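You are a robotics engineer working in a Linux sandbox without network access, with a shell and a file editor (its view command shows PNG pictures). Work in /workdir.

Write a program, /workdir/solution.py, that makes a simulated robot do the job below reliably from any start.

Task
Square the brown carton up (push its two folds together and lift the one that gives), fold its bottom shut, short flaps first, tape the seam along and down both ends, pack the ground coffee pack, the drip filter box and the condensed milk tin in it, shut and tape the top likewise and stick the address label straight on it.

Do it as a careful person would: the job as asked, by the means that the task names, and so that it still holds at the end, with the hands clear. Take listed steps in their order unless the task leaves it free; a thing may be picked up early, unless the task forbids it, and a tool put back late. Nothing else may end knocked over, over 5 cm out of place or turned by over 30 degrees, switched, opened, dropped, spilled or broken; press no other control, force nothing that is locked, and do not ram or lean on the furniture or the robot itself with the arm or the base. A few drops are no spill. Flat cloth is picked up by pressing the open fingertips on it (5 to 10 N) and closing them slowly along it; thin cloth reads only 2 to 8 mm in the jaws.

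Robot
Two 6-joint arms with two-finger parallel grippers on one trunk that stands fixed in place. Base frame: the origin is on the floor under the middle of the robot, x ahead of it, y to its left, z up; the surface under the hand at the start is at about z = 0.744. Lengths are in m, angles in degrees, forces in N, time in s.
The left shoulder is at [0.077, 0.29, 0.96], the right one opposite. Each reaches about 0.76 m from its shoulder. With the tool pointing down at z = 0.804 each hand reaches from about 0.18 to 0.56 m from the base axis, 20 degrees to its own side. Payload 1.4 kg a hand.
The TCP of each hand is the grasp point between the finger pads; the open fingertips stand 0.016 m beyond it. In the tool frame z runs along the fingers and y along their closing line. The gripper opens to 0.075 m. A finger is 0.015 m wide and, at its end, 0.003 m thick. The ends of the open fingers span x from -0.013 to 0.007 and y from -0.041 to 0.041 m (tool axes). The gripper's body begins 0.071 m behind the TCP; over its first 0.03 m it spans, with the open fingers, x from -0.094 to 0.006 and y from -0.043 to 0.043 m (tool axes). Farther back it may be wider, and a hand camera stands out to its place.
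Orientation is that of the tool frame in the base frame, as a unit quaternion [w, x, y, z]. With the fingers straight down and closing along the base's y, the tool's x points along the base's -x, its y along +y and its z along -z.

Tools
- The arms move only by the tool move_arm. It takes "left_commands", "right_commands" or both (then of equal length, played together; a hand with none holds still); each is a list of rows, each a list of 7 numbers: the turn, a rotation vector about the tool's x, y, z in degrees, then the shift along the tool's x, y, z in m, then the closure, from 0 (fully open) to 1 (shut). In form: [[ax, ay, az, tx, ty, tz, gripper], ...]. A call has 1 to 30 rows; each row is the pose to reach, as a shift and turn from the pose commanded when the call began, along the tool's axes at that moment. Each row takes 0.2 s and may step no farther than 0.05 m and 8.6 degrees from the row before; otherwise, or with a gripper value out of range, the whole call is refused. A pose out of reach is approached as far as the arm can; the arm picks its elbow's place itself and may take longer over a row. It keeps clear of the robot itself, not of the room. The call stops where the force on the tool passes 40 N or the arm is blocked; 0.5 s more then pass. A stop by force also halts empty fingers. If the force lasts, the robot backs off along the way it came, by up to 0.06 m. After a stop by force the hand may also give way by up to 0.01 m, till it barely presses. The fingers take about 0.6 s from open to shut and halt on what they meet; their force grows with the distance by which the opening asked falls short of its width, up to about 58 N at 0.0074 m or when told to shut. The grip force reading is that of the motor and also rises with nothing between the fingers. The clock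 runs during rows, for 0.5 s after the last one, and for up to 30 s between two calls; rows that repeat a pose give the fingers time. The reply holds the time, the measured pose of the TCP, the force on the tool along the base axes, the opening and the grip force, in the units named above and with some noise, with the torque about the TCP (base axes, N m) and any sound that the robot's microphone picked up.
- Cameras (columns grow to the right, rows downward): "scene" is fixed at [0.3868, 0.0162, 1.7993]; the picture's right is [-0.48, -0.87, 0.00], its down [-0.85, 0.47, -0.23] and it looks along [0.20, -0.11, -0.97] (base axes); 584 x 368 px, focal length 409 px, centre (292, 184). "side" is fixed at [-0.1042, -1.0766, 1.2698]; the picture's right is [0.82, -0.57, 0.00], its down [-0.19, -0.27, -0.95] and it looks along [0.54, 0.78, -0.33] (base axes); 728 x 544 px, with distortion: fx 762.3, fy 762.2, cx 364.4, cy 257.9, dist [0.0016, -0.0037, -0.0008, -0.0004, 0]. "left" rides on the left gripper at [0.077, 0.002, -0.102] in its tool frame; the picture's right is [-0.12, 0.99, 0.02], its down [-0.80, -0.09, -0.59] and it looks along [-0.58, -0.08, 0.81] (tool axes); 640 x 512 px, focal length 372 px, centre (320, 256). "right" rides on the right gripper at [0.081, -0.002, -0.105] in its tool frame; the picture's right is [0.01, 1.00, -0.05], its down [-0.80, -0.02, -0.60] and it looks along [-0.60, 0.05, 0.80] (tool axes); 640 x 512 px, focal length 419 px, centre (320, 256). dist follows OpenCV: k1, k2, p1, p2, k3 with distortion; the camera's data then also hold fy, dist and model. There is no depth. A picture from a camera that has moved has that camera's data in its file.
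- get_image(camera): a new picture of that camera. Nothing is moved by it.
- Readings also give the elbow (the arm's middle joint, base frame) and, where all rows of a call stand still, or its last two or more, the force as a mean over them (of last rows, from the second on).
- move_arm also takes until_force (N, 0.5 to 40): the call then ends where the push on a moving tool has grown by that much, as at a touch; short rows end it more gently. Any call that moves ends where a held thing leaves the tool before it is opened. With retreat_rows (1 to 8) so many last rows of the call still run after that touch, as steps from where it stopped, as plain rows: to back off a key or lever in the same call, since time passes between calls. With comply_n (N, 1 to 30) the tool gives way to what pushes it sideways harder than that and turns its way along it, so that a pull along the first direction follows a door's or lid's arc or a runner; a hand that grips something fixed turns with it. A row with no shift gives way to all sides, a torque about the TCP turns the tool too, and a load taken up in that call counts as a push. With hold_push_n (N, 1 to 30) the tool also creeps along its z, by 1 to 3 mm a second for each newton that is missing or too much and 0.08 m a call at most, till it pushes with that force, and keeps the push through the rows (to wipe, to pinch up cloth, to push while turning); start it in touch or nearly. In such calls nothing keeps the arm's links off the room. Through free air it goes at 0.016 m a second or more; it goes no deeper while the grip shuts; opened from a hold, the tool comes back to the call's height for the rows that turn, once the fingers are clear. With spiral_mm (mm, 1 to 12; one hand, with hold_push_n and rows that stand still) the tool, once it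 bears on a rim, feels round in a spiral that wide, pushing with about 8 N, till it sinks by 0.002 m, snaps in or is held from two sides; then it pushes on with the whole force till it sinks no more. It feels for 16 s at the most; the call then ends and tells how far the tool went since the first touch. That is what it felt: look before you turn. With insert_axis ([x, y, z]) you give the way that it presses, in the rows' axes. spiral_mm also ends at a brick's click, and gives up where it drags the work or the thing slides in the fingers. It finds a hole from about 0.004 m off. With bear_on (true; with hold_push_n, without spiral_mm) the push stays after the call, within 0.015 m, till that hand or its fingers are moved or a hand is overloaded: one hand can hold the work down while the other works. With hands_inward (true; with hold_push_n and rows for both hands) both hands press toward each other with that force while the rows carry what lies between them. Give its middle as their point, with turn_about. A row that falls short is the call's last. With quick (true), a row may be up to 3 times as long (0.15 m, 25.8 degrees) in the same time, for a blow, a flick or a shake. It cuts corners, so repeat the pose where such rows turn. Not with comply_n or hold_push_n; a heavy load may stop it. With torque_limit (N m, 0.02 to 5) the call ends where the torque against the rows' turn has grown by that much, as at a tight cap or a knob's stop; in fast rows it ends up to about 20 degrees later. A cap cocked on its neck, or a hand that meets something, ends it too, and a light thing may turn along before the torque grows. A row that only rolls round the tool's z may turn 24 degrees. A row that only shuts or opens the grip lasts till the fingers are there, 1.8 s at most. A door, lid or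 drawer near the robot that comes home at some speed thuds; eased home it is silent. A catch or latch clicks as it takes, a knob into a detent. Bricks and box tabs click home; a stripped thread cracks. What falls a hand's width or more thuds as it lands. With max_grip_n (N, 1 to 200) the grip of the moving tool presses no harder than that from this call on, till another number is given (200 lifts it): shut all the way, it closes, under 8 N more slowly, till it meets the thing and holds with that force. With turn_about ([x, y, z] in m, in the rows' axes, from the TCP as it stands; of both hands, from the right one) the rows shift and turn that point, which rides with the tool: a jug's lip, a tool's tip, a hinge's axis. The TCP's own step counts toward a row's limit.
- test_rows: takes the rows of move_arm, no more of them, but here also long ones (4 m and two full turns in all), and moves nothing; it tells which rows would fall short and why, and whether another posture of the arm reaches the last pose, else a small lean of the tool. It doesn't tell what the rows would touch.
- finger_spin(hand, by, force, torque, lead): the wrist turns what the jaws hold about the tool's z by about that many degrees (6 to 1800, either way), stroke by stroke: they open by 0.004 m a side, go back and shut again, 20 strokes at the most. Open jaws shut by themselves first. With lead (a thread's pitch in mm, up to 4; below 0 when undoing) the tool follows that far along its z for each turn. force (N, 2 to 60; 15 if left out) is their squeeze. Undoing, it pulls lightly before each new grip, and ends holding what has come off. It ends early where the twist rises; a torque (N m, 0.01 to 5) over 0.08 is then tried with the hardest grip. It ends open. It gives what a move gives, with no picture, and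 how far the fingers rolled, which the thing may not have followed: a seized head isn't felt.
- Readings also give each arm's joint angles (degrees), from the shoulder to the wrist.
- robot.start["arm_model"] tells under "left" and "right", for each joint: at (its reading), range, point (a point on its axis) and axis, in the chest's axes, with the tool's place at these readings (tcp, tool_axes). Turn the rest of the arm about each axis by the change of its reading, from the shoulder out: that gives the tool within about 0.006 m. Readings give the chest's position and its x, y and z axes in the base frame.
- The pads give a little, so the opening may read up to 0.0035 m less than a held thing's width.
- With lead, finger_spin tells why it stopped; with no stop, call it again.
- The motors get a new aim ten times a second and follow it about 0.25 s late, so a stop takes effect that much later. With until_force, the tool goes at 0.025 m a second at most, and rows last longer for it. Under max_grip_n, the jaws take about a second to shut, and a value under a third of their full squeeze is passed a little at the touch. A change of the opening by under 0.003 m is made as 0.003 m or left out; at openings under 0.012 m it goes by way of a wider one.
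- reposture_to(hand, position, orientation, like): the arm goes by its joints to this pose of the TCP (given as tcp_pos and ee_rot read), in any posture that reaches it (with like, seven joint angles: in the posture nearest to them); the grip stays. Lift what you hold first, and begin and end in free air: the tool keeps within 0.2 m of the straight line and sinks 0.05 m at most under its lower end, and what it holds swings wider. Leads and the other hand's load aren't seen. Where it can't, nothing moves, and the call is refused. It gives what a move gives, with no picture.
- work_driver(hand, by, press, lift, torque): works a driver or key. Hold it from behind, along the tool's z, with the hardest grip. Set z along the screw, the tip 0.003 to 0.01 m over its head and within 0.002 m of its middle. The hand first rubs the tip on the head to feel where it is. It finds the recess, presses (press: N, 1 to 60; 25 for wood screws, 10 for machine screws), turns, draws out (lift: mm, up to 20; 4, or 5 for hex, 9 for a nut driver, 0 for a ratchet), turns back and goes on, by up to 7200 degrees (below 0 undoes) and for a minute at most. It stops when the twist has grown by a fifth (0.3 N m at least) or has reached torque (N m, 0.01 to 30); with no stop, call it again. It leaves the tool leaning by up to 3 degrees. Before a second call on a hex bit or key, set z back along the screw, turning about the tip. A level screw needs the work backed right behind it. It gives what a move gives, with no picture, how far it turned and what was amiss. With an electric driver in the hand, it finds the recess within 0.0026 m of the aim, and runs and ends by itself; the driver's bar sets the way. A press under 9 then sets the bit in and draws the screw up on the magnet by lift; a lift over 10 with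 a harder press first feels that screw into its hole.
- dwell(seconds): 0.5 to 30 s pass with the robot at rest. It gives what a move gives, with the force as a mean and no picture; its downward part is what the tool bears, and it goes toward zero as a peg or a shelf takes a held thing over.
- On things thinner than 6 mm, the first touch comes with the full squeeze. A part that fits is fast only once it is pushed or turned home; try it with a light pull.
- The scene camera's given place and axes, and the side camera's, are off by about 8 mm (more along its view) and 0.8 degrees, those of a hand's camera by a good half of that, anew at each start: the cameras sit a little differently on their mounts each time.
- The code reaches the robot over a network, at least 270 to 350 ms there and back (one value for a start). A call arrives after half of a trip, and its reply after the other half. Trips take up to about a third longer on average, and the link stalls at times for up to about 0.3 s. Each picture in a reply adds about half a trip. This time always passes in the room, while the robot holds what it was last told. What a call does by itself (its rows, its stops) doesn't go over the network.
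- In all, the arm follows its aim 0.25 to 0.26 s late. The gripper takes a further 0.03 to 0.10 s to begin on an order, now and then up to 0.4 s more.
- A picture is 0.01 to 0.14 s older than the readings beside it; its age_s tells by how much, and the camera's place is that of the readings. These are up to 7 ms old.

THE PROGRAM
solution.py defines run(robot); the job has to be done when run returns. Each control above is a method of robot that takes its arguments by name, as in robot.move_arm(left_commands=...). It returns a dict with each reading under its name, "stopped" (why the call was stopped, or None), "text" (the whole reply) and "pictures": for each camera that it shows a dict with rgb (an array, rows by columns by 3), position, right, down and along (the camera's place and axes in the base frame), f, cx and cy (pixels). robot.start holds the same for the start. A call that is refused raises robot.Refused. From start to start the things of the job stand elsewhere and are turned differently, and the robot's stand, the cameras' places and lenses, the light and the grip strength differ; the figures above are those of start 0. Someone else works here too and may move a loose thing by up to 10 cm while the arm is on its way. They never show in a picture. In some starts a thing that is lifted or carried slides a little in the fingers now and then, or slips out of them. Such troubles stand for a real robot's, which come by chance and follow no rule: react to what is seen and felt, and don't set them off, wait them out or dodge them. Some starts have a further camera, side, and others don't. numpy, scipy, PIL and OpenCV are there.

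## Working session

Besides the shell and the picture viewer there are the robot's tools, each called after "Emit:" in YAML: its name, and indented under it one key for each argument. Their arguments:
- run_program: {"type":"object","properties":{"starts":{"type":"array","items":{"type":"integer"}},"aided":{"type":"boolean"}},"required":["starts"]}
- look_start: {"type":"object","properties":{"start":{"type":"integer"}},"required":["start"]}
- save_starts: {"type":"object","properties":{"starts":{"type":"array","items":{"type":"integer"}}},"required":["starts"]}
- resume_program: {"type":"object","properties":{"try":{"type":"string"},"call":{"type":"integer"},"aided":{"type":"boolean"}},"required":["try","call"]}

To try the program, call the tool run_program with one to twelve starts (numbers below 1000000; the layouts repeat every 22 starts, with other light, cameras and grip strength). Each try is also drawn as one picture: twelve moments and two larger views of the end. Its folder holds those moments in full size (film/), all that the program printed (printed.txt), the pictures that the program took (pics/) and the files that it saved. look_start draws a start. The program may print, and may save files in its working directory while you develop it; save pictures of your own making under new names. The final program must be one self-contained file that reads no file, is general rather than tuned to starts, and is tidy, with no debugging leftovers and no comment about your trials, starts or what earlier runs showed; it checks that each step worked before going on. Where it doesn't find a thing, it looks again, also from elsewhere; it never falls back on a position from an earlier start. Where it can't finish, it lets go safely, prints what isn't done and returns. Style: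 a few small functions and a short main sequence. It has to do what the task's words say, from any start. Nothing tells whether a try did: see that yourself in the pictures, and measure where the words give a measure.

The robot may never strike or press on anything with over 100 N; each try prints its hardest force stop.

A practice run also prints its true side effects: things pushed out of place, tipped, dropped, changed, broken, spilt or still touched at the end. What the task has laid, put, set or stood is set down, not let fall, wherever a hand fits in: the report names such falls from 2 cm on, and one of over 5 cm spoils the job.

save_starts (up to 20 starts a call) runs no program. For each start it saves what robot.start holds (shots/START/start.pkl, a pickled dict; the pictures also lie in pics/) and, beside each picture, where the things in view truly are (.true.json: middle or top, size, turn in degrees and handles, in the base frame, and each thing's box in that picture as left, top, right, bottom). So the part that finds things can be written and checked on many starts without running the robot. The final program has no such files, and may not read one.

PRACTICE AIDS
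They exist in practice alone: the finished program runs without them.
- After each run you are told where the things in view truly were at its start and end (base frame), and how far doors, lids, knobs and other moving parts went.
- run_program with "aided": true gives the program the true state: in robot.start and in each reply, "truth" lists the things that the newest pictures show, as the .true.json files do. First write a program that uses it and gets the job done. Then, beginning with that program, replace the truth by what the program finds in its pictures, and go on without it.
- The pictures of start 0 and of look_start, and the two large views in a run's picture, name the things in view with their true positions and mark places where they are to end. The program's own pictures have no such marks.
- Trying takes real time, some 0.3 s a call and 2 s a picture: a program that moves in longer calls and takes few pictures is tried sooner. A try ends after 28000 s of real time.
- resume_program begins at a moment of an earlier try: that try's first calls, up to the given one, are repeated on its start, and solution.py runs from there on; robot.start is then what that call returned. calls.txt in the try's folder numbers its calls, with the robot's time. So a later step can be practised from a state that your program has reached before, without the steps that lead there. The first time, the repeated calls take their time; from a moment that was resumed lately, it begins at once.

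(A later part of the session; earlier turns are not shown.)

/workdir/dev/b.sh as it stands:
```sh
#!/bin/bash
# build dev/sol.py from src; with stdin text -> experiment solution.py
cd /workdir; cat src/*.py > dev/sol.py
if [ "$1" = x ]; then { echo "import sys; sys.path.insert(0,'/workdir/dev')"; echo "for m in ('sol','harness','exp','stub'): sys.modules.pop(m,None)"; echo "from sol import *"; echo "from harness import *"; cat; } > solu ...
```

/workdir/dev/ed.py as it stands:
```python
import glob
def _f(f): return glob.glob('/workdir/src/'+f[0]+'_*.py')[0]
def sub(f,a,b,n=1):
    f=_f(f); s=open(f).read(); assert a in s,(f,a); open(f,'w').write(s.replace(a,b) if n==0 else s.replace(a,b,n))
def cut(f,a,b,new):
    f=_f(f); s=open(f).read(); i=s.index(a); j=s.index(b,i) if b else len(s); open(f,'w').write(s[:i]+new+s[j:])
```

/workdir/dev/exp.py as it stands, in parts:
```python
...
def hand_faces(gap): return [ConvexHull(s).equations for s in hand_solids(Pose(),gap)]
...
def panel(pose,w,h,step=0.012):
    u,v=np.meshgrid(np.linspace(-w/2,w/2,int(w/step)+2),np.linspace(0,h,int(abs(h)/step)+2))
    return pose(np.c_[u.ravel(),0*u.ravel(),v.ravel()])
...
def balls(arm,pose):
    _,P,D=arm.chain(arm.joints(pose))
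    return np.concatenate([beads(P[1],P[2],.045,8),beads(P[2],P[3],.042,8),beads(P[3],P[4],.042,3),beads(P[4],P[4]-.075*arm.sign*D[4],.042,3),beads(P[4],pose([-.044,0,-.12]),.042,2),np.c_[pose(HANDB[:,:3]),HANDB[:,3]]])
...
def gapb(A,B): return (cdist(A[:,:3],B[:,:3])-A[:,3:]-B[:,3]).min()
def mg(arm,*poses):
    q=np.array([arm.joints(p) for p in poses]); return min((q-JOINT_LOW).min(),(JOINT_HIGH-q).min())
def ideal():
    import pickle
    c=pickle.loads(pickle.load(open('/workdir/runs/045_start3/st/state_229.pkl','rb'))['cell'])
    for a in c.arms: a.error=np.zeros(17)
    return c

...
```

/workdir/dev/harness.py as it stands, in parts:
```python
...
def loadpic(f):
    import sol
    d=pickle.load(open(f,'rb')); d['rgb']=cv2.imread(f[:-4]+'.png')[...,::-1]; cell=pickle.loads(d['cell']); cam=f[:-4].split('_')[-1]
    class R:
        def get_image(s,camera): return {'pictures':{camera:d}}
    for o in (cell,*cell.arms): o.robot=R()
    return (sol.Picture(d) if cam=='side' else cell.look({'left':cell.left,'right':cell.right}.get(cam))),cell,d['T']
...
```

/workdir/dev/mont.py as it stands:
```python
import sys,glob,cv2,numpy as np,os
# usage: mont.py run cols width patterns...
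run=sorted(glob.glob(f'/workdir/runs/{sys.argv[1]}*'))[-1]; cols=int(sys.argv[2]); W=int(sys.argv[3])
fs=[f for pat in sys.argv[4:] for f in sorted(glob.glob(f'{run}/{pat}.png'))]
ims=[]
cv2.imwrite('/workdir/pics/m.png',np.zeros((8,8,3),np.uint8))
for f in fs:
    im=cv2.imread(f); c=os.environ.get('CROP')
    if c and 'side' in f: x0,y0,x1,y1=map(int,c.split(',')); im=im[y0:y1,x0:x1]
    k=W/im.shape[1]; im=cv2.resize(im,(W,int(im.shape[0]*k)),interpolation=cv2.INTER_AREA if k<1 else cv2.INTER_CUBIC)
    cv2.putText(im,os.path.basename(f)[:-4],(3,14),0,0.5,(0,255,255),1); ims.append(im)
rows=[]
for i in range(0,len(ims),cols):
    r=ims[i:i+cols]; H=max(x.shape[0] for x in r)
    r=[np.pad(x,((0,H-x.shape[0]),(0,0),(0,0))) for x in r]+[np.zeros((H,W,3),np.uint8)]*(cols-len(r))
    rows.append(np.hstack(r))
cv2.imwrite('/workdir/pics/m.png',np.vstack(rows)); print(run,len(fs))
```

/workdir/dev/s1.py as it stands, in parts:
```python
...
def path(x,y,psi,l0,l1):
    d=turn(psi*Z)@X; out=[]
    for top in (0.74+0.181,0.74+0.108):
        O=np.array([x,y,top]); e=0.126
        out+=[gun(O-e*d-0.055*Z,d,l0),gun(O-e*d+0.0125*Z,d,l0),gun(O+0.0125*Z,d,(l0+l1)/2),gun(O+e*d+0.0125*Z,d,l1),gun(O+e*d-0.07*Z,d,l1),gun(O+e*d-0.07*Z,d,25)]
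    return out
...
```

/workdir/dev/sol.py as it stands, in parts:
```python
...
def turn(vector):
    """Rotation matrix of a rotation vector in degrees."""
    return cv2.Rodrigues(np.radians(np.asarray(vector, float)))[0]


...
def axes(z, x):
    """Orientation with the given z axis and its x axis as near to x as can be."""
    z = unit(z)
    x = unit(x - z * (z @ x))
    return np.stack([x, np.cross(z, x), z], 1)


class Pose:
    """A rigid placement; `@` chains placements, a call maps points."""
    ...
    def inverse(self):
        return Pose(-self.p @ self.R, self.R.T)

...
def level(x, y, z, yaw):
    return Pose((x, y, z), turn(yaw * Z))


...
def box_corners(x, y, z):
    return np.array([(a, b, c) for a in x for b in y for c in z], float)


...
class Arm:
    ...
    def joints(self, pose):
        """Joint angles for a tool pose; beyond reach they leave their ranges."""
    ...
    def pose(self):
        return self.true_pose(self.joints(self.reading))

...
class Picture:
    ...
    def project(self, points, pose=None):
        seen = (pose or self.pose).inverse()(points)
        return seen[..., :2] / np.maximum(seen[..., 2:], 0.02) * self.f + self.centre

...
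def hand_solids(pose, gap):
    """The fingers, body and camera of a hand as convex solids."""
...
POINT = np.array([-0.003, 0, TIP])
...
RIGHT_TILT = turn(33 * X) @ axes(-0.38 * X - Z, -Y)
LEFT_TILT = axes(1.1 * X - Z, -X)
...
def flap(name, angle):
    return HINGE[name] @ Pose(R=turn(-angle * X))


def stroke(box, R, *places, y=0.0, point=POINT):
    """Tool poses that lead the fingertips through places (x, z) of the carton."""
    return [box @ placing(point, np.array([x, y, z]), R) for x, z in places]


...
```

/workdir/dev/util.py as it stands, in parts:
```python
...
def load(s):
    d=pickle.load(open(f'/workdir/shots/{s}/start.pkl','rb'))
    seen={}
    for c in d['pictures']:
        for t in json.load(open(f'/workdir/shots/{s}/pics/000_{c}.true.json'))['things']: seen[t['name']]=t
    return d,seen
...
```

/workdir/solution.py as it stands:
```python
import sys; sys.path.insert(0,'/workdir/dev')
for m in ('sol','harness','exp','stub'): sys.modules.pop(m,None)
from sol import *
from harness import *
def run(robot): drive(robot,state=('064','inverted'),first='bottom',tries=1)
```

```bash
cd /workdir; cut -c1-200 runs/065*/log.txt; CROP=130,40,620,450 python3 dev/mont.py 065 3 480 '*_A_side' '*_B_side' '*_a_side' '*_b_side' '*_c_side'
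```

```text
#154 l 230,132,1113 d=0,0,-1/0 F=-2,1,-3 g=75 | r 244,-236,1086 d=-1,0,0/1 F=-1,0,-2 g=75
  SEEN carton 436,-187 -72 9 q=0.90 err 3,2,3/0 [361,-204,871 yaw -72 tilt 90] ftf=1 lw=81
#158 r 436,-355,1053 d=0,0,0/0 F=-4,2,-2 g=0
#159 l 324,-89,1033 d=-2,1,0/1 F=-2,4,-2 g=75
#160 l 344,-143,978 d=1,1,1/1 F=-4,4,0 g=3
#161 l 348,-146,978 d=1,1,1/1 F=-4,6,1 g=3
#162 r 417,-293,988 d=5,-9,-2/3 F=3,-6,3 g=0
   A [370,-205,871 yaw -71 tilt 90] lw=81 rbf=14
#164 r 421,-268,985 d=3,-15,-4/4 F=4,-7,1 g=0
   B [374,-202,872 yaw -70 tilt 90] bbf=-2 lw=83 rbf=34
#166 r 454,-241,950 d=3,15,23/5 F=-7,1,32 g=0
   a [396,-193,869 yaw -66 tilt 89] bbf=-4 fbf=-3 ftf=-19 lw=85 rbf=60
#168 r 465,-308,920 d=-2,0,-1/0 F=5,-2,1 g=0
#169 l 389,-40,985 d=-4,4,-3/1 F=-1,1,2 g=0
#170 l 428,-126,961 d=16,-20,31/9 F=2,-2,12 g=0 | r 467,-311,917 d=0,-2,-1/1 F=-4,1,-1 g=0
   b [340,-222,873 yaw -50 tilt 90] bbf=-16 fbf=-1 lbf=6 lw=53 rbf=24
#172 r 473,-327,1013 d=0,0,0/0 F=-5,3,-3 g=75
#173 r 436,-183,921 d=-3,-2,4/2 F=1,-3,16 g=75
   c [337,-226,871 yaw -53 tilt 90] bbf=-17 btf=2 fbf=-1 ftf=-7 lbf=6 lw=57 rbf=24
#175 l 460,-16,988 d=-4,4,-9/3 F=0,1,2 g=52
#176 l 483,-76,983 d=2,-1,4/1 F=0,1,0 g=0
  NOTE STOPPED shut_and_tape the fingers missed the flap
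#177 r 428,-203,1075 d=6,0,2/2 F=-4,0,-2 g=75
#178 l 470,-36,1116 d=2,-2,3/2 F=-3,1,-2 g=75
FAILED the fingers missed the flap
MARK end 178
/workdir/runs/065_start42 5
```

View /workdir/pics/m.png

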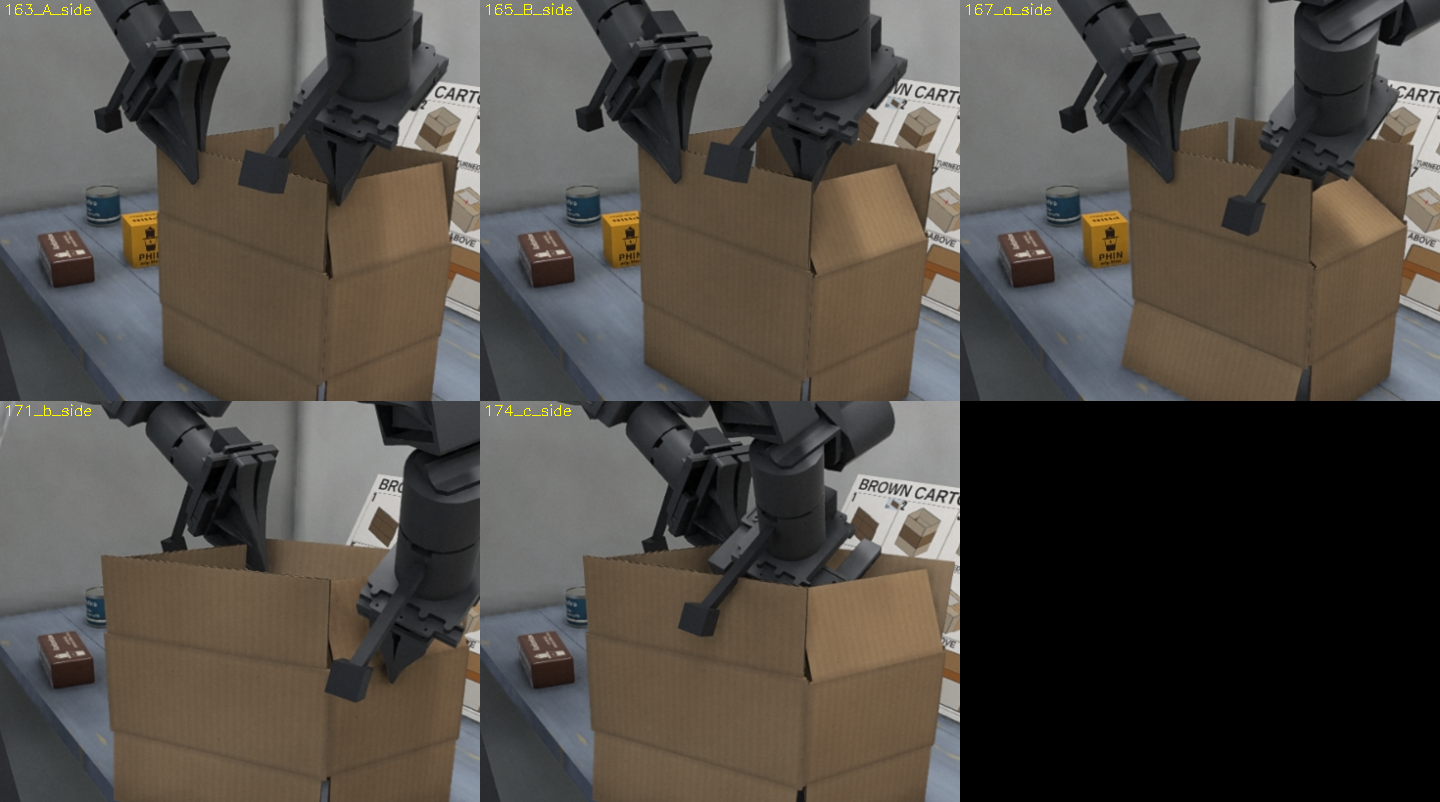

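```bash
cd /workdir; cat src/c_pictures.py | sed -n 55,99p; cat dev/exp.py | head -80; cat dev/dry2.py
```

```text
    tangent = picture.project(points + 1e-3 * along) - at
    normal = np.c_[tangent[:, 1], -tangent[:, 0]] / np.linalg.norm(tangent, axis=1)[:, None]
    normal *= np.sign((normal * (picture.project(points + 1e-3 * outward) - at)).sum(1))[:, None]
    steps = np.arange(-reach, reach + 0.1, 0.5)
    lines = at[:, None] + normal[:, None] * steps[:, None]
    values = ndimage.map_coordinates(image, [lines[..., 1], lines[..., 0]], order=1, cval=np.nan)
    fall = np.nan_to_num(values[:, :-2] - values[:, 2:])
    best = np.clip(fall.argmax(1), 1, fall.shape[1] - 2)
    before, peak, after = (fall[np.arange(len(at)), best + k] for k in (-1, 0, 1))
    found = (peak > 3) & (before > 0) & (after > 0) & (peak >= np.maximum(before, after))
    offset = steps[best + 1] + 0.25 * (before - after) / np.minimum(before - 2 * peak + after, -1e-6)
    return found, (at + normal * offset[:, None])[found], normal[found]


def hand_solids(pose, gap):
    """The fingers, body and camera of a hand as convex solids."""
    half = gap / 2
    finger = np.r_[box_corners((-0.013, 0.007), (half, half + 0.004), (TIP,)),
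                   box_corners((-0.075, 0.007), (half, half + 0.034), (-0.071,))]
    return [pose(part) for part in (finger, finger * [1, -1, 1],
                                    box_corners((-0.094, 0.007), (-0.05, 0.05), (-0.071, -0.1)),
                                    box_corners((-0.08, -0.008), (-0.036, 0.036), (-0.1, -0.2)),
                                    box_corners((0.0, 0.105), (-0.016, 0.016), (-0.098, -0.135)))]


def arm_solids(arm):
    _, places, directions = arm.chain(arm.joints(arm.pose))
    places[5] -= 0.075 * arm.sign * directions[4]  # the wrist's motor stands out
    cube = box_corners(*[(-0.04, 0.04)] * 3)
    return hand_solids(arm.pose, arm.gap) + [np.r_[a + cube, b + cube] for a, b in zip(places[1:], places[2:])]


def arm_beads(arm, pose):
    """Points along the middle of the forearm, the wrist and the hand's body."""
    _, places, directions = arm.chain(arm.joints(pose))
    return np.r_[np.linspace(places[2], places[3], 5), [places[4], places[4] - 0.075 * arm.sign * directions[4]],
                 pose([(-0.044, 0, -0.08), (0.066, 0, -0.117)])]


def ground_grid(z, step=0.003):
    """Points of the level plane at height z over the whole workplace."""
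    x, y = np.meshgrid(np.arange(0.0, 0.95, step), np.arange(-0.9, 0.55, step), indexing="ij")
    return np.stack([x, y, np.full_like(x, z)], -1)


from sol import *
def grip(beta,u=-0.2,w=0,f=1): b=np.radians(beta); return Pose([u,0.032,w],axes([np.sin(b),0,-np.cos(b)],-f*X))
def gun(P,d,l): l=np.radians(l); u=-np.cos(l)*Z-np.sin(l)*d; v=-d*np.cos(l)+Z*np.sin(l); return Pose(P,np.stack([u,v,np.cross(u,v)],1))

HALF=np.array([0.1118,0.0505,0.0768]); FLAP=0.076
def resting(c,K,bottom=0.127):
    corners=box_corners((0,),(-bottom,0.127),(-HALF[2],HALF[2]))
    return K+(c.table-K(corners)[:,2].min())*Z
def clasp(arm,angle,lam=40,back=0.01):
    n=arm.sign*X; d=turn(-angle*X)@Y; l=np.radians(lam)
    return placing([-0.008,0,TIP],HALF[0]*n-back*d,axes(-n*np.cos(l)+d*np.sin(l),n))
def carry(c,K0,K1,bottom=0.127,F=7,log=print):
    path=[resting(c,K0.toward(K1,s),bottom)+min(s,1-s,0.1)*0.12*Z for s in np.linspace(0,1,11)]
    m,angle=max((min(a.margin(*[K@clasp(a,an) for K in path[::2]]) for a in c.arms),an) for an in range(-180,180,5))
    log('carry',m,angle)
    at=lambda a,K,out=0:K@Pose(out*a.sign*X)@clasp(a,angle)
    move({a:[OPEN,*a.swing(a.solve(at(a,path[0],0.035)+0.1*Z))] for a in c.arms})
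    move({a:[at(a,path[0],0.03),at(a,path[0],0.015)] for a in c.arms},speed=0.1)
    press=lambda a,K:a.pressing(at(a,K),-F*a.sign*K.R[:,0])
    move({a:[at(a,path[0]),press(a,path[0])] for a in c.arms},speed=0.03)
    move({a:[press(a,K) for K in path[1:]] for a in c.arms},speed=0.08,spin=20)
    move({a:[at(a,path[-1]),at(a,path[-1],0.03)] for a in c.arms},speed=0.04)
    move({a:[at(a,path[-1],0.04)+0.05*Z] for a in c.arms})
def tube_truth(p):
    T=p.T; f=np.array(T['brown carton']['centre']); b=np.array(T['brown carton back wall']['centre'])
    return (f+b)/2
def pinch(al,bend,f,x=0,depth=0.025):
    hinge=Pose([x,-0.0505,0.075],turn(bend*X))   # bend>0: inward ; f=+1 camera toward +x
    return hinge@Pose([0,-0.076+depth,0],axes(turn(-al*Z)@Y,f*X))

from scipy.spatial import ConvexHull
from functools import lru_cache
@lru_cache(None)
def hand_faces(gap): return [ConvexHull(s).equations for s in hand_solids(Pose(),gap)]
def clear0(arm,pose,gap,points,fingers=True):
    local=pose.inverse()(points)
    d=[(local@f[:,:3].T+f[:,3]).max(1).min() for f in hand_faces(gap)[0 if fingers else 2:]]
    _,places,dirs=arm.chain(arm.joints(pose)); places[5]-=0.075*arm.sign*dirs[4]
    for a,b in zip(places[2:],places[3:]):
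        t=np.clip((points-a)@(b-a)/((b-a)@(b-a)),0,1)
        d.append(np.linalg.norm(points-a-t[:,None]*(b-a),axis=1).min()-0.038)
    return min(d)
def panel(pose,w,h,step=0.012):
    u,v=np.meshgrid(np.linspace(-w/2,w/2,int(w/step)+2),np.linspace(0,h,int(abs(h)/step)+2))
    return pose(np.c_[u.ravel(),0*u.ravel(),v.ravel()])
# hinge frames in the box frame B (origin middle of opening at long hinge height): y inward, z up
HINGE={'front':level(0,-0.075,0,0),'right':level(0.11,0,-0.0035,90),'back':level(0,0.075,0,180),'left':level(-0.11,0,-0.0035,-90)}
def flap(B,name,a): return B@HINGE[name]@Pose(R=turn(-a*X))
def box_points(B,**angles):
    P=[panel(B@h,0.22 if k in('front','back') else 0.15,-0.17) for k,h in HINGE.items()]
    return np.concatenate(P+[panel(flap(B,k,a),0.216 if k in('front','back') else 0.144,0.076) for k,a in angles.items()])
def hand_points(arm,pose,gap):
    out=[]
    _,places,dirs=arm.chain(arm.joints(pose)); places[5]-=0.075*arm.sign*dirs[4]
    ball=0.038*np.array([unit(v) for v in box_corners(*[(-1,0,1)]*3) if v.any()])
    for a,b in zip(places[2:],places[3:]): out+=[x+ball for x in np.linspace(a,b,5)]
    for s in hand_solids(pose,gap): out+=[s[:,None]*t+s[None]*(1-t) for t in (0.25,0.5)]
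    return np.concatenate([o.reshape(-1,3) for o in out])

def beads(a,b,r,n): return np.c_[np.linspace(a,b,n),np.full(n,r)]
HANDB=np.array([[.088,0,-.117,.022],[.04,0,-.125,.012],[-.044,0,-.085,.05],[-.03,0,-.045,.035],[-.012,0,-.015,.02],[-.003,0,.008,.01]])
def balls(arm,pose):
    _,P,D=arm.chain(arm.joints(pose))
    return np.concatenate([beads(P[1],P[2],.045,8),beads(P[2],P[3],.042,8),beads(P[3],P[4],.042,3),beads(P[4],P[4]-.075*arm.sign*D[4],.042,3),beads(P[4],pose([-.044,0,-.12]),.042,2),np.c_[pose(HANDB[:,:3]),HANDB[:,3]]])
GUNB=np.r_[beads([-.29,.032,0],[-.17,.032,0],.02,5),[[-.105,.059,0,.056],[-.04,.015,0,.03],[0,0,0,.02]]]
def gunballs(G): return np.c_[G(GUNB[:,:3]),GUNB[:,3]]
from scipy.spatial.distance import cdist
def gapb(A,B): return (cdist(A[:,:3],B[:,:3])-A[:,3:]-B[:,3]).min()
def mg(arm,*poses):
    q=np.array([arm.joints(p) for p in poses]); return min((q-JOINT_LOW).min(),(JOINT_HIGH-q).min())
def ideal():
    import pickle
    c=pickle.loads(pickle.load(open('/workdir/runs/045_start3/st/state_229.pkl','rb'))['cell'])
    for a in c.arms: a.error=np.zeros(17)
    return c

POINT=np.array([-0.003,0,TIP])
def tipat(point,R): return placing(POINT,point,R)
def rest(c,box,depth): return box+(c.table-box(box_corners((0,),(-.077,.077),(-depth,FLAP)))[:,2].min())*Z
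def true_box(p,c,depth=None):
"""whole job on an ideal robot and world; prints the worst margins by step"""
from p2 import *
import sol; from exp import balls,gapb
REC=[]
def fmove(ways,speed=.18,spin=36,**o):
    import traceback
    fn=[f for f in traceback.extract_stack() if f.filename.endswith('sol.py') and f.name not in('go','fly','settle','lift')][-1]
    for row in plan_rows(ways,.18,36):
        for a in ways:
            a.aim,a.grip=row[a]; a.wanted=np.clip(a.solve(a.aim),JOINT_LOW,JOINT_HIGH); a.reading=a.command=a.chain(a.wanted)[0]; a.gap=.003 if fn.name=='pinch' else .055
        REC.append((f'{fn.name}:{fn.lineno}',{x:x.aim for x in a.pair},list(ways)))
    return 'rip'
sol.move=fmove; sol.expect_unmoved=lambda *a:None; sol.span=lambda c:.355; sol.Cell.look=lambda *a:None
W={}
sol.match=lambda pics,shape,g,*a:(g[0][0],(),W.get('q',1))
def fcarton(c,shape,*g):
    c.survey(c.carton.p)
    if W.pop('no',0): return False
    if g: c.carton=g[0]
    k=shape()[0][1]; c.things['carton']=Thing(c.carton@Pose((k.min(0)+k.max(0))/2),np.ptp(k,axis=0)); return True
sol.find_carton=fcarton
def seen(c,k,f): c.survey(c.things[k].pose.p); return f(c.things[k])
sol.find_goods=lambda c,n:seen(c,n,lambda t:t); sol.find_gun=lambda c:seen(c,'gun',lambda t:t.pose@GUN.pose.inverse()); sol.find_label=lambda c:seen(c,'feeder',lambda t:t.pose@FEEDER.pose.inverse())
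f=lambda p:I([*p.p[:2]*1000,heading(p.R[:,0])])
def wrapf(name,after):
    o=getattr(sol,name)
    def g(*a): r=o(*a); after(r,*a); return r
    g.__name__=name; setattr(sol,name,g)
OUT=[]
def a1(r,c,st): c.things['gun']=GUN.at(c.stations[st])
wrapf('bring_gun',a1)
def a2(r,c,n,w): W['shift']=r; OUT.append(n[:4]+(':NONE' if not r[0] else ':'+r[0].side[0]+f(r[2])))
wrapf('plan_shift',a2)
def a3(r,c,n,w):
    if r: c.things[n].pose=W['shift'][2]
wrapf('shift_goods',a3)
def a4(r,c,g): c.carton=g
wrapf('drag_flat',a4)
wrapf('plan_squaring',lambda r,c:OUT.append(f'flat {f(r[0])} m{r[1]:.2f}'))
wrapf('plan_gun_rest',lambda r,*a:OUT.append(f'rest {f(GUN.at(r[0]).pose)} m{r[1]:.2f}'))
wrapf('slide',lambda r,c,g,y,*a:y or OUT.append('slide '+f(g)))
sol.NOTE=lambda k,*a:OUT.append(f'{k} {a[-1]:.2f}') if k in('raising','label grip') and a[-1]<.3 else k=='STOPPED' and OUT.append(f'STOP {a}')
def worst(c):
    w={}
    def up(k,v,lim,at):
        if v<lim: w[k]=min(w.get(k,(9e9,)),(round(v),at))
    for at,poses,moving in REC:
        B={a:balls(a,a.chain(np.clip(a.joints(p),JOINT_LOW,JOINT_HIGH))[0]) for a,p in poses.items()}
        up('arms',gapb(*B.values())*1000,-8,at)
        for a in moving:
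            q=a.joints(poses[a]); m=np.minimum(q-JOINT_LOW,JOINT_HIGH-q); up(f'{a.side[0]}q{m.argmin()}',m.min(),-1,at)
            for k,t,lim in [('trunk',TRUNK,-14)]+[('leaf',t,-8) for t in c.fixtures[1:]]+[('feed',c.things['feeder'],-12)]: up(a.side[0]+k,(t.distances(B[a][8:-2,:3])-B[a][8:-2,3]).min()*1000,lim,at)
    REC.clear(); return ' '.join(f'{k}{v}@{at}' for k,(v,at) in w.items())
def go(s):
    c,T,pic=pickle.load(open('/workdir/dev/lay.pkl','rb'))[s]; OUT.clear(); t=time.time()
    for n,(_,step,*args) in list(zip(NAMES,sol.job()))[1:]:
      try:
        if n=='tube': W['no']=1; step(c,*args); c.carton=c.carton@Pose(-.04*X)@LYING
        elif n in('inverted','upright'): step(c,*args); c.carton=c.stations[args[0]]+args[1]*Z
        elif n=='lying': step(c); c.carton=c.stations['tip']@Pose(.024*Y)@LYING
        elif n=='label': W['q']=0; step(c); W['q']=1
        else: insist(step,c,*args)
      except Failed as e: OUT.append(f'FAILED {e}')
      w=worst(c)
      if w: OUT.append(f'[{n}: {w}]')
    return f'{s} ({time.time()-t:.0f}s) '+'; '.join(OUT)
if __name__=='__main__':
    from multiprocessing import Pool
    for r in Pool(2).map(go,[int(x) for x in sys.argv[1:]] or list(pickle.load(open('/workdir/dev/lay.pkl','rb')))): print(r)
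```

```bash
cd /workdir/dev; cat > s20.py <<'E'
from exp import *
import sol
c=ideal(); L,R=c.arms
def flapclear(pose,gap,box,**ang):
    P=np.concatenate([panel(flap(box,k,a),0.216 if k in('front','back') else 0.144,0.076,0.004) for k,a in ang.items()])
    local=pose.inverse()(P); return round(1000*min((local@f[:,:3].T+f[:,3]).max(1).min() for f in hand_faces(gap)))
for nm,box in (('bottom',level(.44,-.19,.744+.179,-72)),('top',level(.45,-.27,.744+.105,-72)),('bot-back',level(.40,-.19,.744+.179,-72)),('top-back',level(.41,-.27,.744+.105,-72))):
    st=box@Pose((-0.07,-0.075,0.055),axes(X-Z,-X))
    LP=stroke(box,LEFT_TILT,(-.14,.058),(-.048,.055),(-.045,.027),(-.075,0))+stroke(box,LEFT_TILT,(-.075,.057),y=-.035)
    print(nm,'L',round(mg(L,st)),[round(mg(L,p)) for p in LP],[ (flapclear(p,0,box,front=0),flapclear(p,0,box,back=0)) for p in LP])
    for t in (0,.3,.6,1):
      for w in (1,-1):
        rp=box@Pose((.035,-.075,.057),axes(-t*X-Z,w*X)); ap=rp@Pose(-.07*Z)
        print('  ',t,w,R.joints(rp).round(),round(mg(R,rp,ap)),'arms',round(1000*gapb(balls(R,rp),balls(L,st))),[round(1000*gapb(balls(R,rp),balls(L,p))) for p in LP],flapclear(rp,.04,box,right=40))
box=level(.44,-.19,.923,-72)
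for y in (0,.006,.012,.018): print(y,[(flapclear(p,0,box,front=0),flapclear(p,0,box,back=0)) for p in stroke(box,RIGHT_TILT,(.048,.056),(.045,.03),(.06,-.006),y=y)],[(flapclear(p,.075,box,front=0),flapclear(p,.075,box,back=0),flapclear(p,.075,box,back=30),flapclear(p,.075,box,back=42)) for p in stroke(box,RIGHT_TILT,(-.052,-.003),y=y,point=POINT+.04*Y)])
E
python3 s20.py
```

```text
bottom L 58 [60, 49, 54, 68, 60] [(71, 71), (28, 28), (25, 25), (25, 25), (22, 60)]
   0 1 [ 17.  11.  93.  76.  90. -91.] -5 arms -10 [91, 15, 13, 43, 19] 19
   0 -1 [ 2. 13. 90. 77. 90. 74.] -6 arms -18 [83, 16, 26, 55, 10] 3
   0.3 1 [   9.   12.   90.   81.   74. -100.] -10 arms 16 [116, 35, 35, 67, 45] 19
   0.3 -1 [-5. 19. 87. 81. 75. 66.] -10 arms 24 [119, 45, 55, 90, 48] -2
   0.6 1 [   1.   16.   86.   87.   60. -109.] -18 arms 40 [139, 55, 55, 87, 67] 17
   0.6 -1 [-10.  25.  85.  86.  63.  58.] -16 arms 59 [153, 74, 83, 110, 83] -6
   1 1 [  -5.   23.   82.   96.   49. -121.] -28 arms 56 [156, 72, 71, 99, 83] 13
   1 -1 [-14.  33.  82.  92.  53.  49.] -24 arms 74 [173, 94, 89, 109, 100] -6
top L 44 [69, 30, 34, 52, 51] [(71, 71), (28, 28), (25, 25), (25, 25), (22, 60)]
   0 1 [   3.   12.  108.   60.   90. -105.] 13 arms -10 [91, 15, 13, 43, 19] 19
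   0 -1 [-11.  19.  99.  62.  90.  61.] 11 arms -18 [83, 16, 26, 55, 10] 3
   0.3 1 [  -5.   17.  101.   69.   75. -114.] 0 arms 16 [116, 35, 35, 67, 45] 19
   0.3 -1 [-17.  28.  91.  71.  76.  53.] 1 arms 24 [119, 45, 55, 88, 48] -2
   0.6 1 [ -12.   24.   93.   79.   63. -124.] -11 arms 40 [139, 55, 55, 87, 67] 17
   0.6 -1 [-21.  37.  84.  80.  67.  46.] -10 arms 59 [153, 74, 83, 110, 83] -6
   1 1 [ -17.   33.   85.   92.   55. -135.] -23 arms 56 [156, 72, 71, 99, 83] 13
   1 -1 [-24.  48.  76.  91.  58.  38.] -23 arms 74 [173, 94, 89, 109, 100] -6
bot-back L 61 [63, 59, 64, 71, 63] [(71, 71), (28, 28), (25, 25), (25, 25), (22, 60)]
   0 1 [ 20.   2. 102.  75.  90. -88.] -4 arms -10 [91, 15, 11, 42, 19] 19
   0 -1 [  2.   5. 100.  76.  90.  74.] -4 arms -18 [83, 16, 26, 55, 10] 3
   0.3 1 [ 10.   4. 100.  79.  73. -99.] -8 arms 16 [116, 35, 35, 67, 45] 19
   0.3 -1 [-6. 10. 98. 79. 75. 65.] -8 arms 24 [119, 45, 55, 89, 48] -2
   0.6 1 [   2.    8.   97.   85.   60. -109.] -15 arms 40 [139, 55, 55, 87, 67] 17
   0.6 -1 [-11.  17.  97.  83.  63.  57.] -13 arms 59 [153, 74, 83, 110, 83] -6
   1 1 [  -5.   14.   94.   94.   50. -121.] -24 arms 56 [156, 72, 71, 99, 83] 13
   1 -1 [-15.  25.  95.  89.  54.  47.] -19 arms 74 [173, 94, 89, 109, 100] -6
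top-back L 53 [72, 45, 48, 63, 61] [(71, 71), (28, 28), (25, 25), (25, 25), (22, 60)]
   0 1 [   3.    4.  118.   58.   90. -105.] 13 arms -10 [91, 15, 13, 43, 19] 19
   0 -1 [-13.  11. 110.  59.  90.  59.] 13 arms -18 [83, 16, 26, 55, 10] 3
   0.3 1 [  -6.    9.  111.   67.   75. -115.] -1 arms 16 [116, 35, 35, 67, 45] 19
   0.3 -1 [-19.  20. 103.  68.  77.  51.] 4 arms 24 [119, 45, 55, 85, 48] -2
   0.6 1 [ -13.   16.  104.   77.   64. -125.] -13 arms 40 [139, 55, 55, 87, 67] 17
   0.6 -1 [-24.  30.  96.  76.  67.  44.] -5 arms 59 [153, 74, 83, 110, 83] -6
   1 1 [ -19.   25.   97.   89.   56. -137.] -25 arms 56 [156, 72, 71, 99, 83] 13
   1 -1 [-27.  40.  89.  86.  60.  36.] -15 arms 74 [173, 94, 89, 109, 100] -6
0 [(39, 54), (17, 52), (-6, 44)] [(-14, 19, 1, -9)]
0.006 [(36, 49), (14, 46), (-9, 41)] [(-15, 16, -4, -12)]
0.012 [(33, 44), (12, 41), (-12, 38)] [(-15, 14, -7, -13)]
0.018 [(30, 39), (10, 36), (-14, 35)] [(-15, 11, -10, -13)]
```

```bash
cd /workdir/dev; cat p1.py p2.py | head -70
```

```text
import sys; sys.path.insert(0,'/workdir/dev')
from sol import *; from util import *; from harness import *
def pics(run,pat):
    fs=sorted(glob.glob(f'/workdir/runs/{run}/{pat}.pkl')); out=[loadpic(f) for f in fs]; c,T=out[-1][1:]
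    return [o[0] for o in out],[f[:-4].split('_')[-1] for f in fs],c,T
def draw(pic,items):
    im=np.uint8(pic.rgb.clip(0,255))[...,::-1].copy()
    for pose,parts in items:
        for _,co,_ in parts: cv2.polylines(im,[np.int32(cv2.convexHull(np.float32(pic.project(pose(co))))*16)],True,(0,255,0),1,cv2.LINE_AA,4)
    return im
if __name__=='__main__':
  for s in (0,1,5,13):
    P,cams,c,T=pics(f'060_start{s}','*_s_*'); off=c.carton.p-flat_truth(T)[0]
    tone={k:tone_of([p for p,n in zip(P,cams) if n==k],c.carton) for k in cams}
    for p,n in zip(P,cams): p.shades-=tone[n]
    items=[]; t0=time.time()
    for n,col,form in (('ground coffee pack','brown',(.115,.053,.047)),('drip filter box','yellow',(.06,.06,.064)),('condensed milk tin','blue',(.057,.057,.057)),('red tape gun','red',()),('address label','white',(0,))):
        V=P[:3] if col!='red' else [P[0],P[3],P[4]]
        sh={'red':gun_shape,'white':label_shape}.get(col) or goods_shape(col)
        if col=='red': G=[g@Pose((.105,-.059,-.027)) for g in spots(V,col,c.table+.056,lambda g:g[...,1]<0,range(0,360,15))]
        elif col=='white': G=spots(V,col,c.table+.075,lambda g:(g[...,1]>-.2)&(g[...,0]<.73),range(-150,-20,30))
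        else: G=[g-.03*Z for g in spots(V,col,c.table+.03,lambda g:(g[...,1]>-.15)&(g[...,0]<.7),range(0,180,30))]
        pose,f,q=match(V,sh,G,form,.008); t=T[n]; items.append((pose,sh(*f)))
        ce=lambda pose:I(((pose([-.141,.05,0]) if col=='red' else pose.p)-t['centre']-off)[:2]*1000)+'/'+I([wrap(heading(pose.R[:,0])-t['yaw'],90)])
        single=[match([v],lambda:sh(*f),[pose]) for v in V]
        print(s,n[:6],ce(pose),'size',I(f*1000),'true',I(np.array(t['size'])*1000),f'q={q:.2f}','|',*[f'{ce(x[0])}({x[2]:.1f})' for x in single])
    print('t',time.time()-t0)
    if s==13: cv2.imwrite('/workdir/pics/m.png',np.hstack([cv2.resize(draw(P[0],items),(812,512)),draw(P[1],items),draw(P[2],items)]))
from p1 import *
import warnings; warnings.simplefilter('ignore')
def layout(s):
    d,T=load(s)
    class R:
        start=d
        def get_image(s,camera): return {'pictures':{camera:d['pictures'][camera]}}
    c=Cell(R()); o,yaw=flat_truth(T); c.carton=level(*o,yaw); c.table=o[2]
    c.tones[None]=tone_of([c.look()],c.carton); pic=c.look(); c.survey=lambda p:[pic]*3
    c.things['carton']=FLAT.at(c.carton); map_table(c); c.survey=lambda p:[pic]
    return c,T,pic
def top(c,pic,things=(),cols=None):
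    g=ground_grid(c.table,.004); im=np.uint8(np.nan_to_num(pic.sample(pic.rgb,g)).clip(0,255))[...,::-1].copy()
    im[c.room(g)<.003,2]=255; im[c.room(g)<.003,1]//=2; im[np.abs(c.inboard(g))<.003]=(0,255,255)
    for i,t in enumerate(things): cv2.polylines(im,[cv2.convexHull(np.int32((t.foot()-g[0,0])[:,1::-1]/.004))],True,cols[i] if cols else (0,255,0),1)
    return im[::-1,::-1][25:215,15:340].copy()
def sheet(ims,n=6):
    ims=ims+[0*ims[0]]*(-len(ims)%n); cv2.imwrite('/workdir/pics/m.png',np.vstack([np.hstack(ims[i:i+n]) for i in range(0,len(ims),n)]))
if __name__=='__main__':
  ims=[]
  for s in list(range(22))+[25,27]:
    c,T,pic=layout(s)
    for f in (find_gun,find_label):
        try: f(c)
        except Failed as e: print(s,e)
    ims.append(top(c,pic,c.things.values())); cv2.putText(ims[-1],str(s),(3,185),0,0.7,(0,255,0),2)
  sheet(ims)
```

```bash
cd /workdir/dev; cat > ov.py <<'E'
# ov.py run pat [crop]: overlay hand model on side pictures
from p1 import *
fs=[f for pat in sys.argv[2:] for f in sorted(glob.glob(f'/workdir/runs/{sys.argv[1]}*/{pat}_side.pkl'))]; out=[]
for f in fs:
    pic,c,T=loadpic(f); k=4
    im=cv2.resize(np.uint8((pic.rgb/255)**.7*255)[...,::-1],None,fx=k,fy=k,interpolation=cv2.INTER_CUBIC)
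    a=c.right
    for s in hand_solids(a.pose,a.gap): cv2.polylines(im,[np.int32(cv2.convexHull(np.float32(pic.project(s)))*k)],True,(0,255,0),1)
    u,v=np.int32(pic.project(a.pose([[-.0,0,-.05]]))[0]*k); out.append(im[max(v-380,0):max(v-380,0)+700,u-380:u+380])
cv2.imwrite('/workdir/pics/m.png',np.hstack(out))
E
python3 ov.py 065 '*_a' '*_c'
```

```text
(no output)
```

View /workdir/pics/m.png

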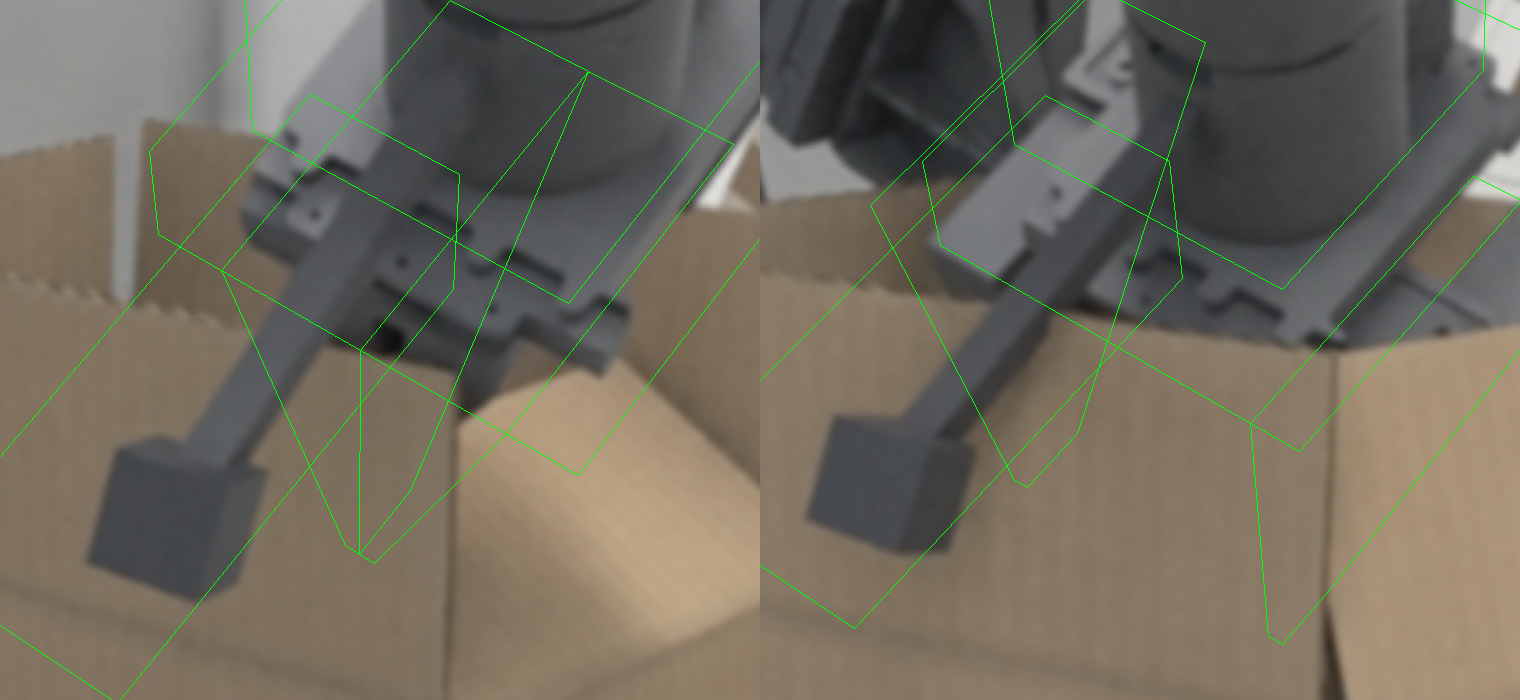

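```bash
cd /workdir; python3 - <<'E'
import sys; sys.path.insert(0,'dev')
from ed import *
sub('c','box_corners((0.0, 0.105), (-0.016, 0.016), (-0.098, -0.135)))]','''box_corners((-0.02, 0.08), (-0.009, 0.009), (-0.11, -0.132)),
                                    box_corners((0.07, 0.105), (-0.016, 0.016), (-0.098, -0.135)))]''')
E
dev/b.sh; cd dev; sed -n 80,110p exp.py; cat > s20.py <<'E'
from exp import *
from p1 import *
def fc(pose,gap,box,each=False,**ang):
    P=np.concatenate([panel(flap(box,k,a),0.216 if k in('front','back') else 0.144,0.076,0.004) for k,a in ang.items()])
    local=pose.inverse()(P); d=[round(1000*(local@f[:,:3].T+f[:,3]).max(1).min()) for f in hand_faces(gap)]
    return d if each else min(d)
from exp import flap
g=pickle.load(open('/workdir/runs/064_start42/st/state_inverted.pkl','rb'))['gauge']
for f in sorted(glob.glob('/workdir/runs/065*/*_[ABa]_side.pkl')):
    pic,c,T=loadpic(f); t=T['brown carton']; box=level(*(t['centre']+g),t['yaw'])@Pose((0,.075,.0505))
    print(f[-16:],I(box.inverse()(c.right.pose(POINT))*1000),fc(c.right.pose,0,box,1,front=0),'L',I(box.inverse()(c.left.pose.p)*1000))
c=ideal(); L,R=c.arms
B=[level(.44,-.19,.744+.179,-72),level(.45,-.27,.744+.105,-72)]
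for al in (.25,.38,.5):
  for b in (15,20,25,33):
    T=turn(b*X)@axes(-al*X-Z,-Y); box=B[0]
    m=[round(mg(R,*stroke(x,T,(.14,.06),(.05,.055)))) for x in B]+[round(mg(R,*stroke(B[0],T,(-.01,.1),point=POINT+.04*Y)))]
    Lp=stroke(box,LEFT_TILT,(-.075,0))[0]
    print(al,b,m,*[f"| y{y} {[(fc(p,0,box,front=0),fc(p,0,box,back=0)) for p in stroke(box,T,(.06,0),y=y)][0]} {[(fc(p,.075,box,front=0),fc(p,.075,box,back=0),fc(p,.075,box,back=30),round(1000*gapb(balls(R,p),balls(L,Lp)))) for p in stroke(box,T,(-.052,.002),y=y,point=POINT+.04*Y)][0]}" for y in (-.015,-.005,.005)])
E
python3 s20.py
```

```text
def true_box(p,c,depth=None):
    T=p.T; t=T['brown carton']; yaw=wrap(t['yaw']+70,180)-70; m=level(*t['centre'],yaw)([0,0.075*(0 if not depth else 1 if depth>.15 else -1),0])
    if depth: return level(m[0],m[1],c.table+depth,yaw)
    return level(m[0],m[1],c.table+.077,yaw)@Pose([0,-.0505,0],turn(90*X))
def stand_up(c,box,goal,depth,p=None):
    L=c.left
    def held(b,bend): return b@HINGE['back']@Pose([0.01,0,0.051],turn(bend*X)@axes([-0.78,0,-1],X))
    P=held(box,18)
    path=[held(rest(c,box.toward(goal,s),depth)+min(s,0.2)*0.1*Z,18*(1-s)) for s in np.linspace(0.1,1,10)]
    if p: print([round(L.margin(x)) for x in [P@Pose(-0.05*Z),P]+path])
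    L.fly(P@Pose(-0.06*Z)+0.06*Z,OPEN,P@Pose(-0.06*Z)); L.go(P,SHUT,SHUT,speed=0.08,max_grip_n=30)
    L.go(*path,speed=0.1,spin=25); L.go(held(goal,0),speed=0.04)
def tg(arm,*poses): return min(min(TRUNK.distance(b[None,:3])-b[3] for b in balls(arm,p)[8:]) for p in poses)
def true_gun(p,c): t=p.T['red tape gun']; return level(*t['centre'][:2],c.table+.029,t['yaw'])@Pose([.141,-.05,0])
def rep(p,c):
    from harness import I
    G=c.right.pose@c.held.inverse(); g=p.T['red tape gun']; B=c.carton
    return f"roller {I(B.inverse()(G.p)*1000)} axis {I(G.R[:,2]@B.R*57)} lean {np.degrees(np.arctan2(*(G.R[:,0]@B.R*[1,0,-1])[::2])):.0f} gun err {I((g['centre']-G([-0.141,0.05,0]))@B.R*1000)}"
2/163_A_side.pkl 101,-48,58 [3, 3, 56, 85, 95, 83] L -56,-75,58
2/165_B_side.pkl 81,-42,53 [5, 5, 44, 73, 83, 71] L -55,-76,57
2/167_a_side.pkl 69,-30,22 [-7, -8, 8, 37, 47, 57] L -55,-83,58
0.25 15 [2, 11, 6] | y-0.015 (28, 27) (20, 15, 2, 33) | y-0.005 (23, 24) (17, 10, -7, 34) | y0.005 (15, 22) (13, 8, -12, 35)
0.25 20 [11, 19, 14] | y-0.015 (20, 36) (17, 20, 8, 34) | y-0.005 (22, 33) (15, 17, -1, 33) | y0.005 (19, 29) (11, 14, -9, 34)
0.25 25 [19, 26, 22] | y-0.015 (12, 45) (13, 28, 14, 34) | y-0.005 (19, 41) (12, 25, 5, 34) | y0.005 (15, 37) (8, 21, -3, 34)
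0.25 33 [31, 37, 34] | y-0.015 (-1, 61) (0, 41, 23, 35) | y-0.005 (7, 56) (8, 37, 14, 34) | y0.005 (11, 51) (4, 33, 5, 34)
0.38 15 [-6, 0, 5] | y-0.015 (26, 23) (11, 12, -2, 40) | y-0.005 (22, 21) (9, 4, -6, 40) | y0.005 (14, 18) (7, -3, -11, 41)
0.38 20 [4, 9, 13] | y-0.015 (20, 32) (9, 16, 0, 40) | y-0.005 (20, 29) (5, 9, -5, 40) | y0.005 (17, 26) (4, 3, -9, 41)
0.38 25 [12, 17, 20] | y-0.015 (12, 41) (6, 20, 5, 40) | y-0.005 (17, 37) (4, 13, -3, 39) | y0.005 (13, 33) (0, 10, -8, 40)
0.38 33 [24, 28, 32] | y-0.015 (-1, 56) (0, 29, 14, 40) | y-0.005 (7, 51) (1, 24, 5, 40) | y0.005 (9, 46) (-3, 20, -3, 39)
0.5 15 [-15, -17, 3] | y-0.015 (25, 21) (3, 10, -7, 44) | y-0.005 (22, 18) (1, 2, -9, 45) | y0.005 (14, 16) (0, -6, -11, 46)
0.5 20 [-3, -1, 11] | y-0.015 (20, 29) (1, 13, -3, 44) | y-0.005 (19, 26) (-1, 6, -6, 44) | y0.005 (16, 23) (-4, -1, -8, 45)
0.5 25 [5, 7, 18] | y-0.015 (12, 38) (0, 17, 1, 44) | y-0.005 (16, 34) (-4, 10, -3, 44) | y0.005 (13, 30) (-7, 3, -7, 45)
0.5 33 [17, 18, 30] | y-0.015 (-1, 52) (-2, 23, 6, 45) | y-0.005 (7, 47) (-7, 16, -1, 44) | y0.005 (9, 43) (-9, 11, -5, 44)
```

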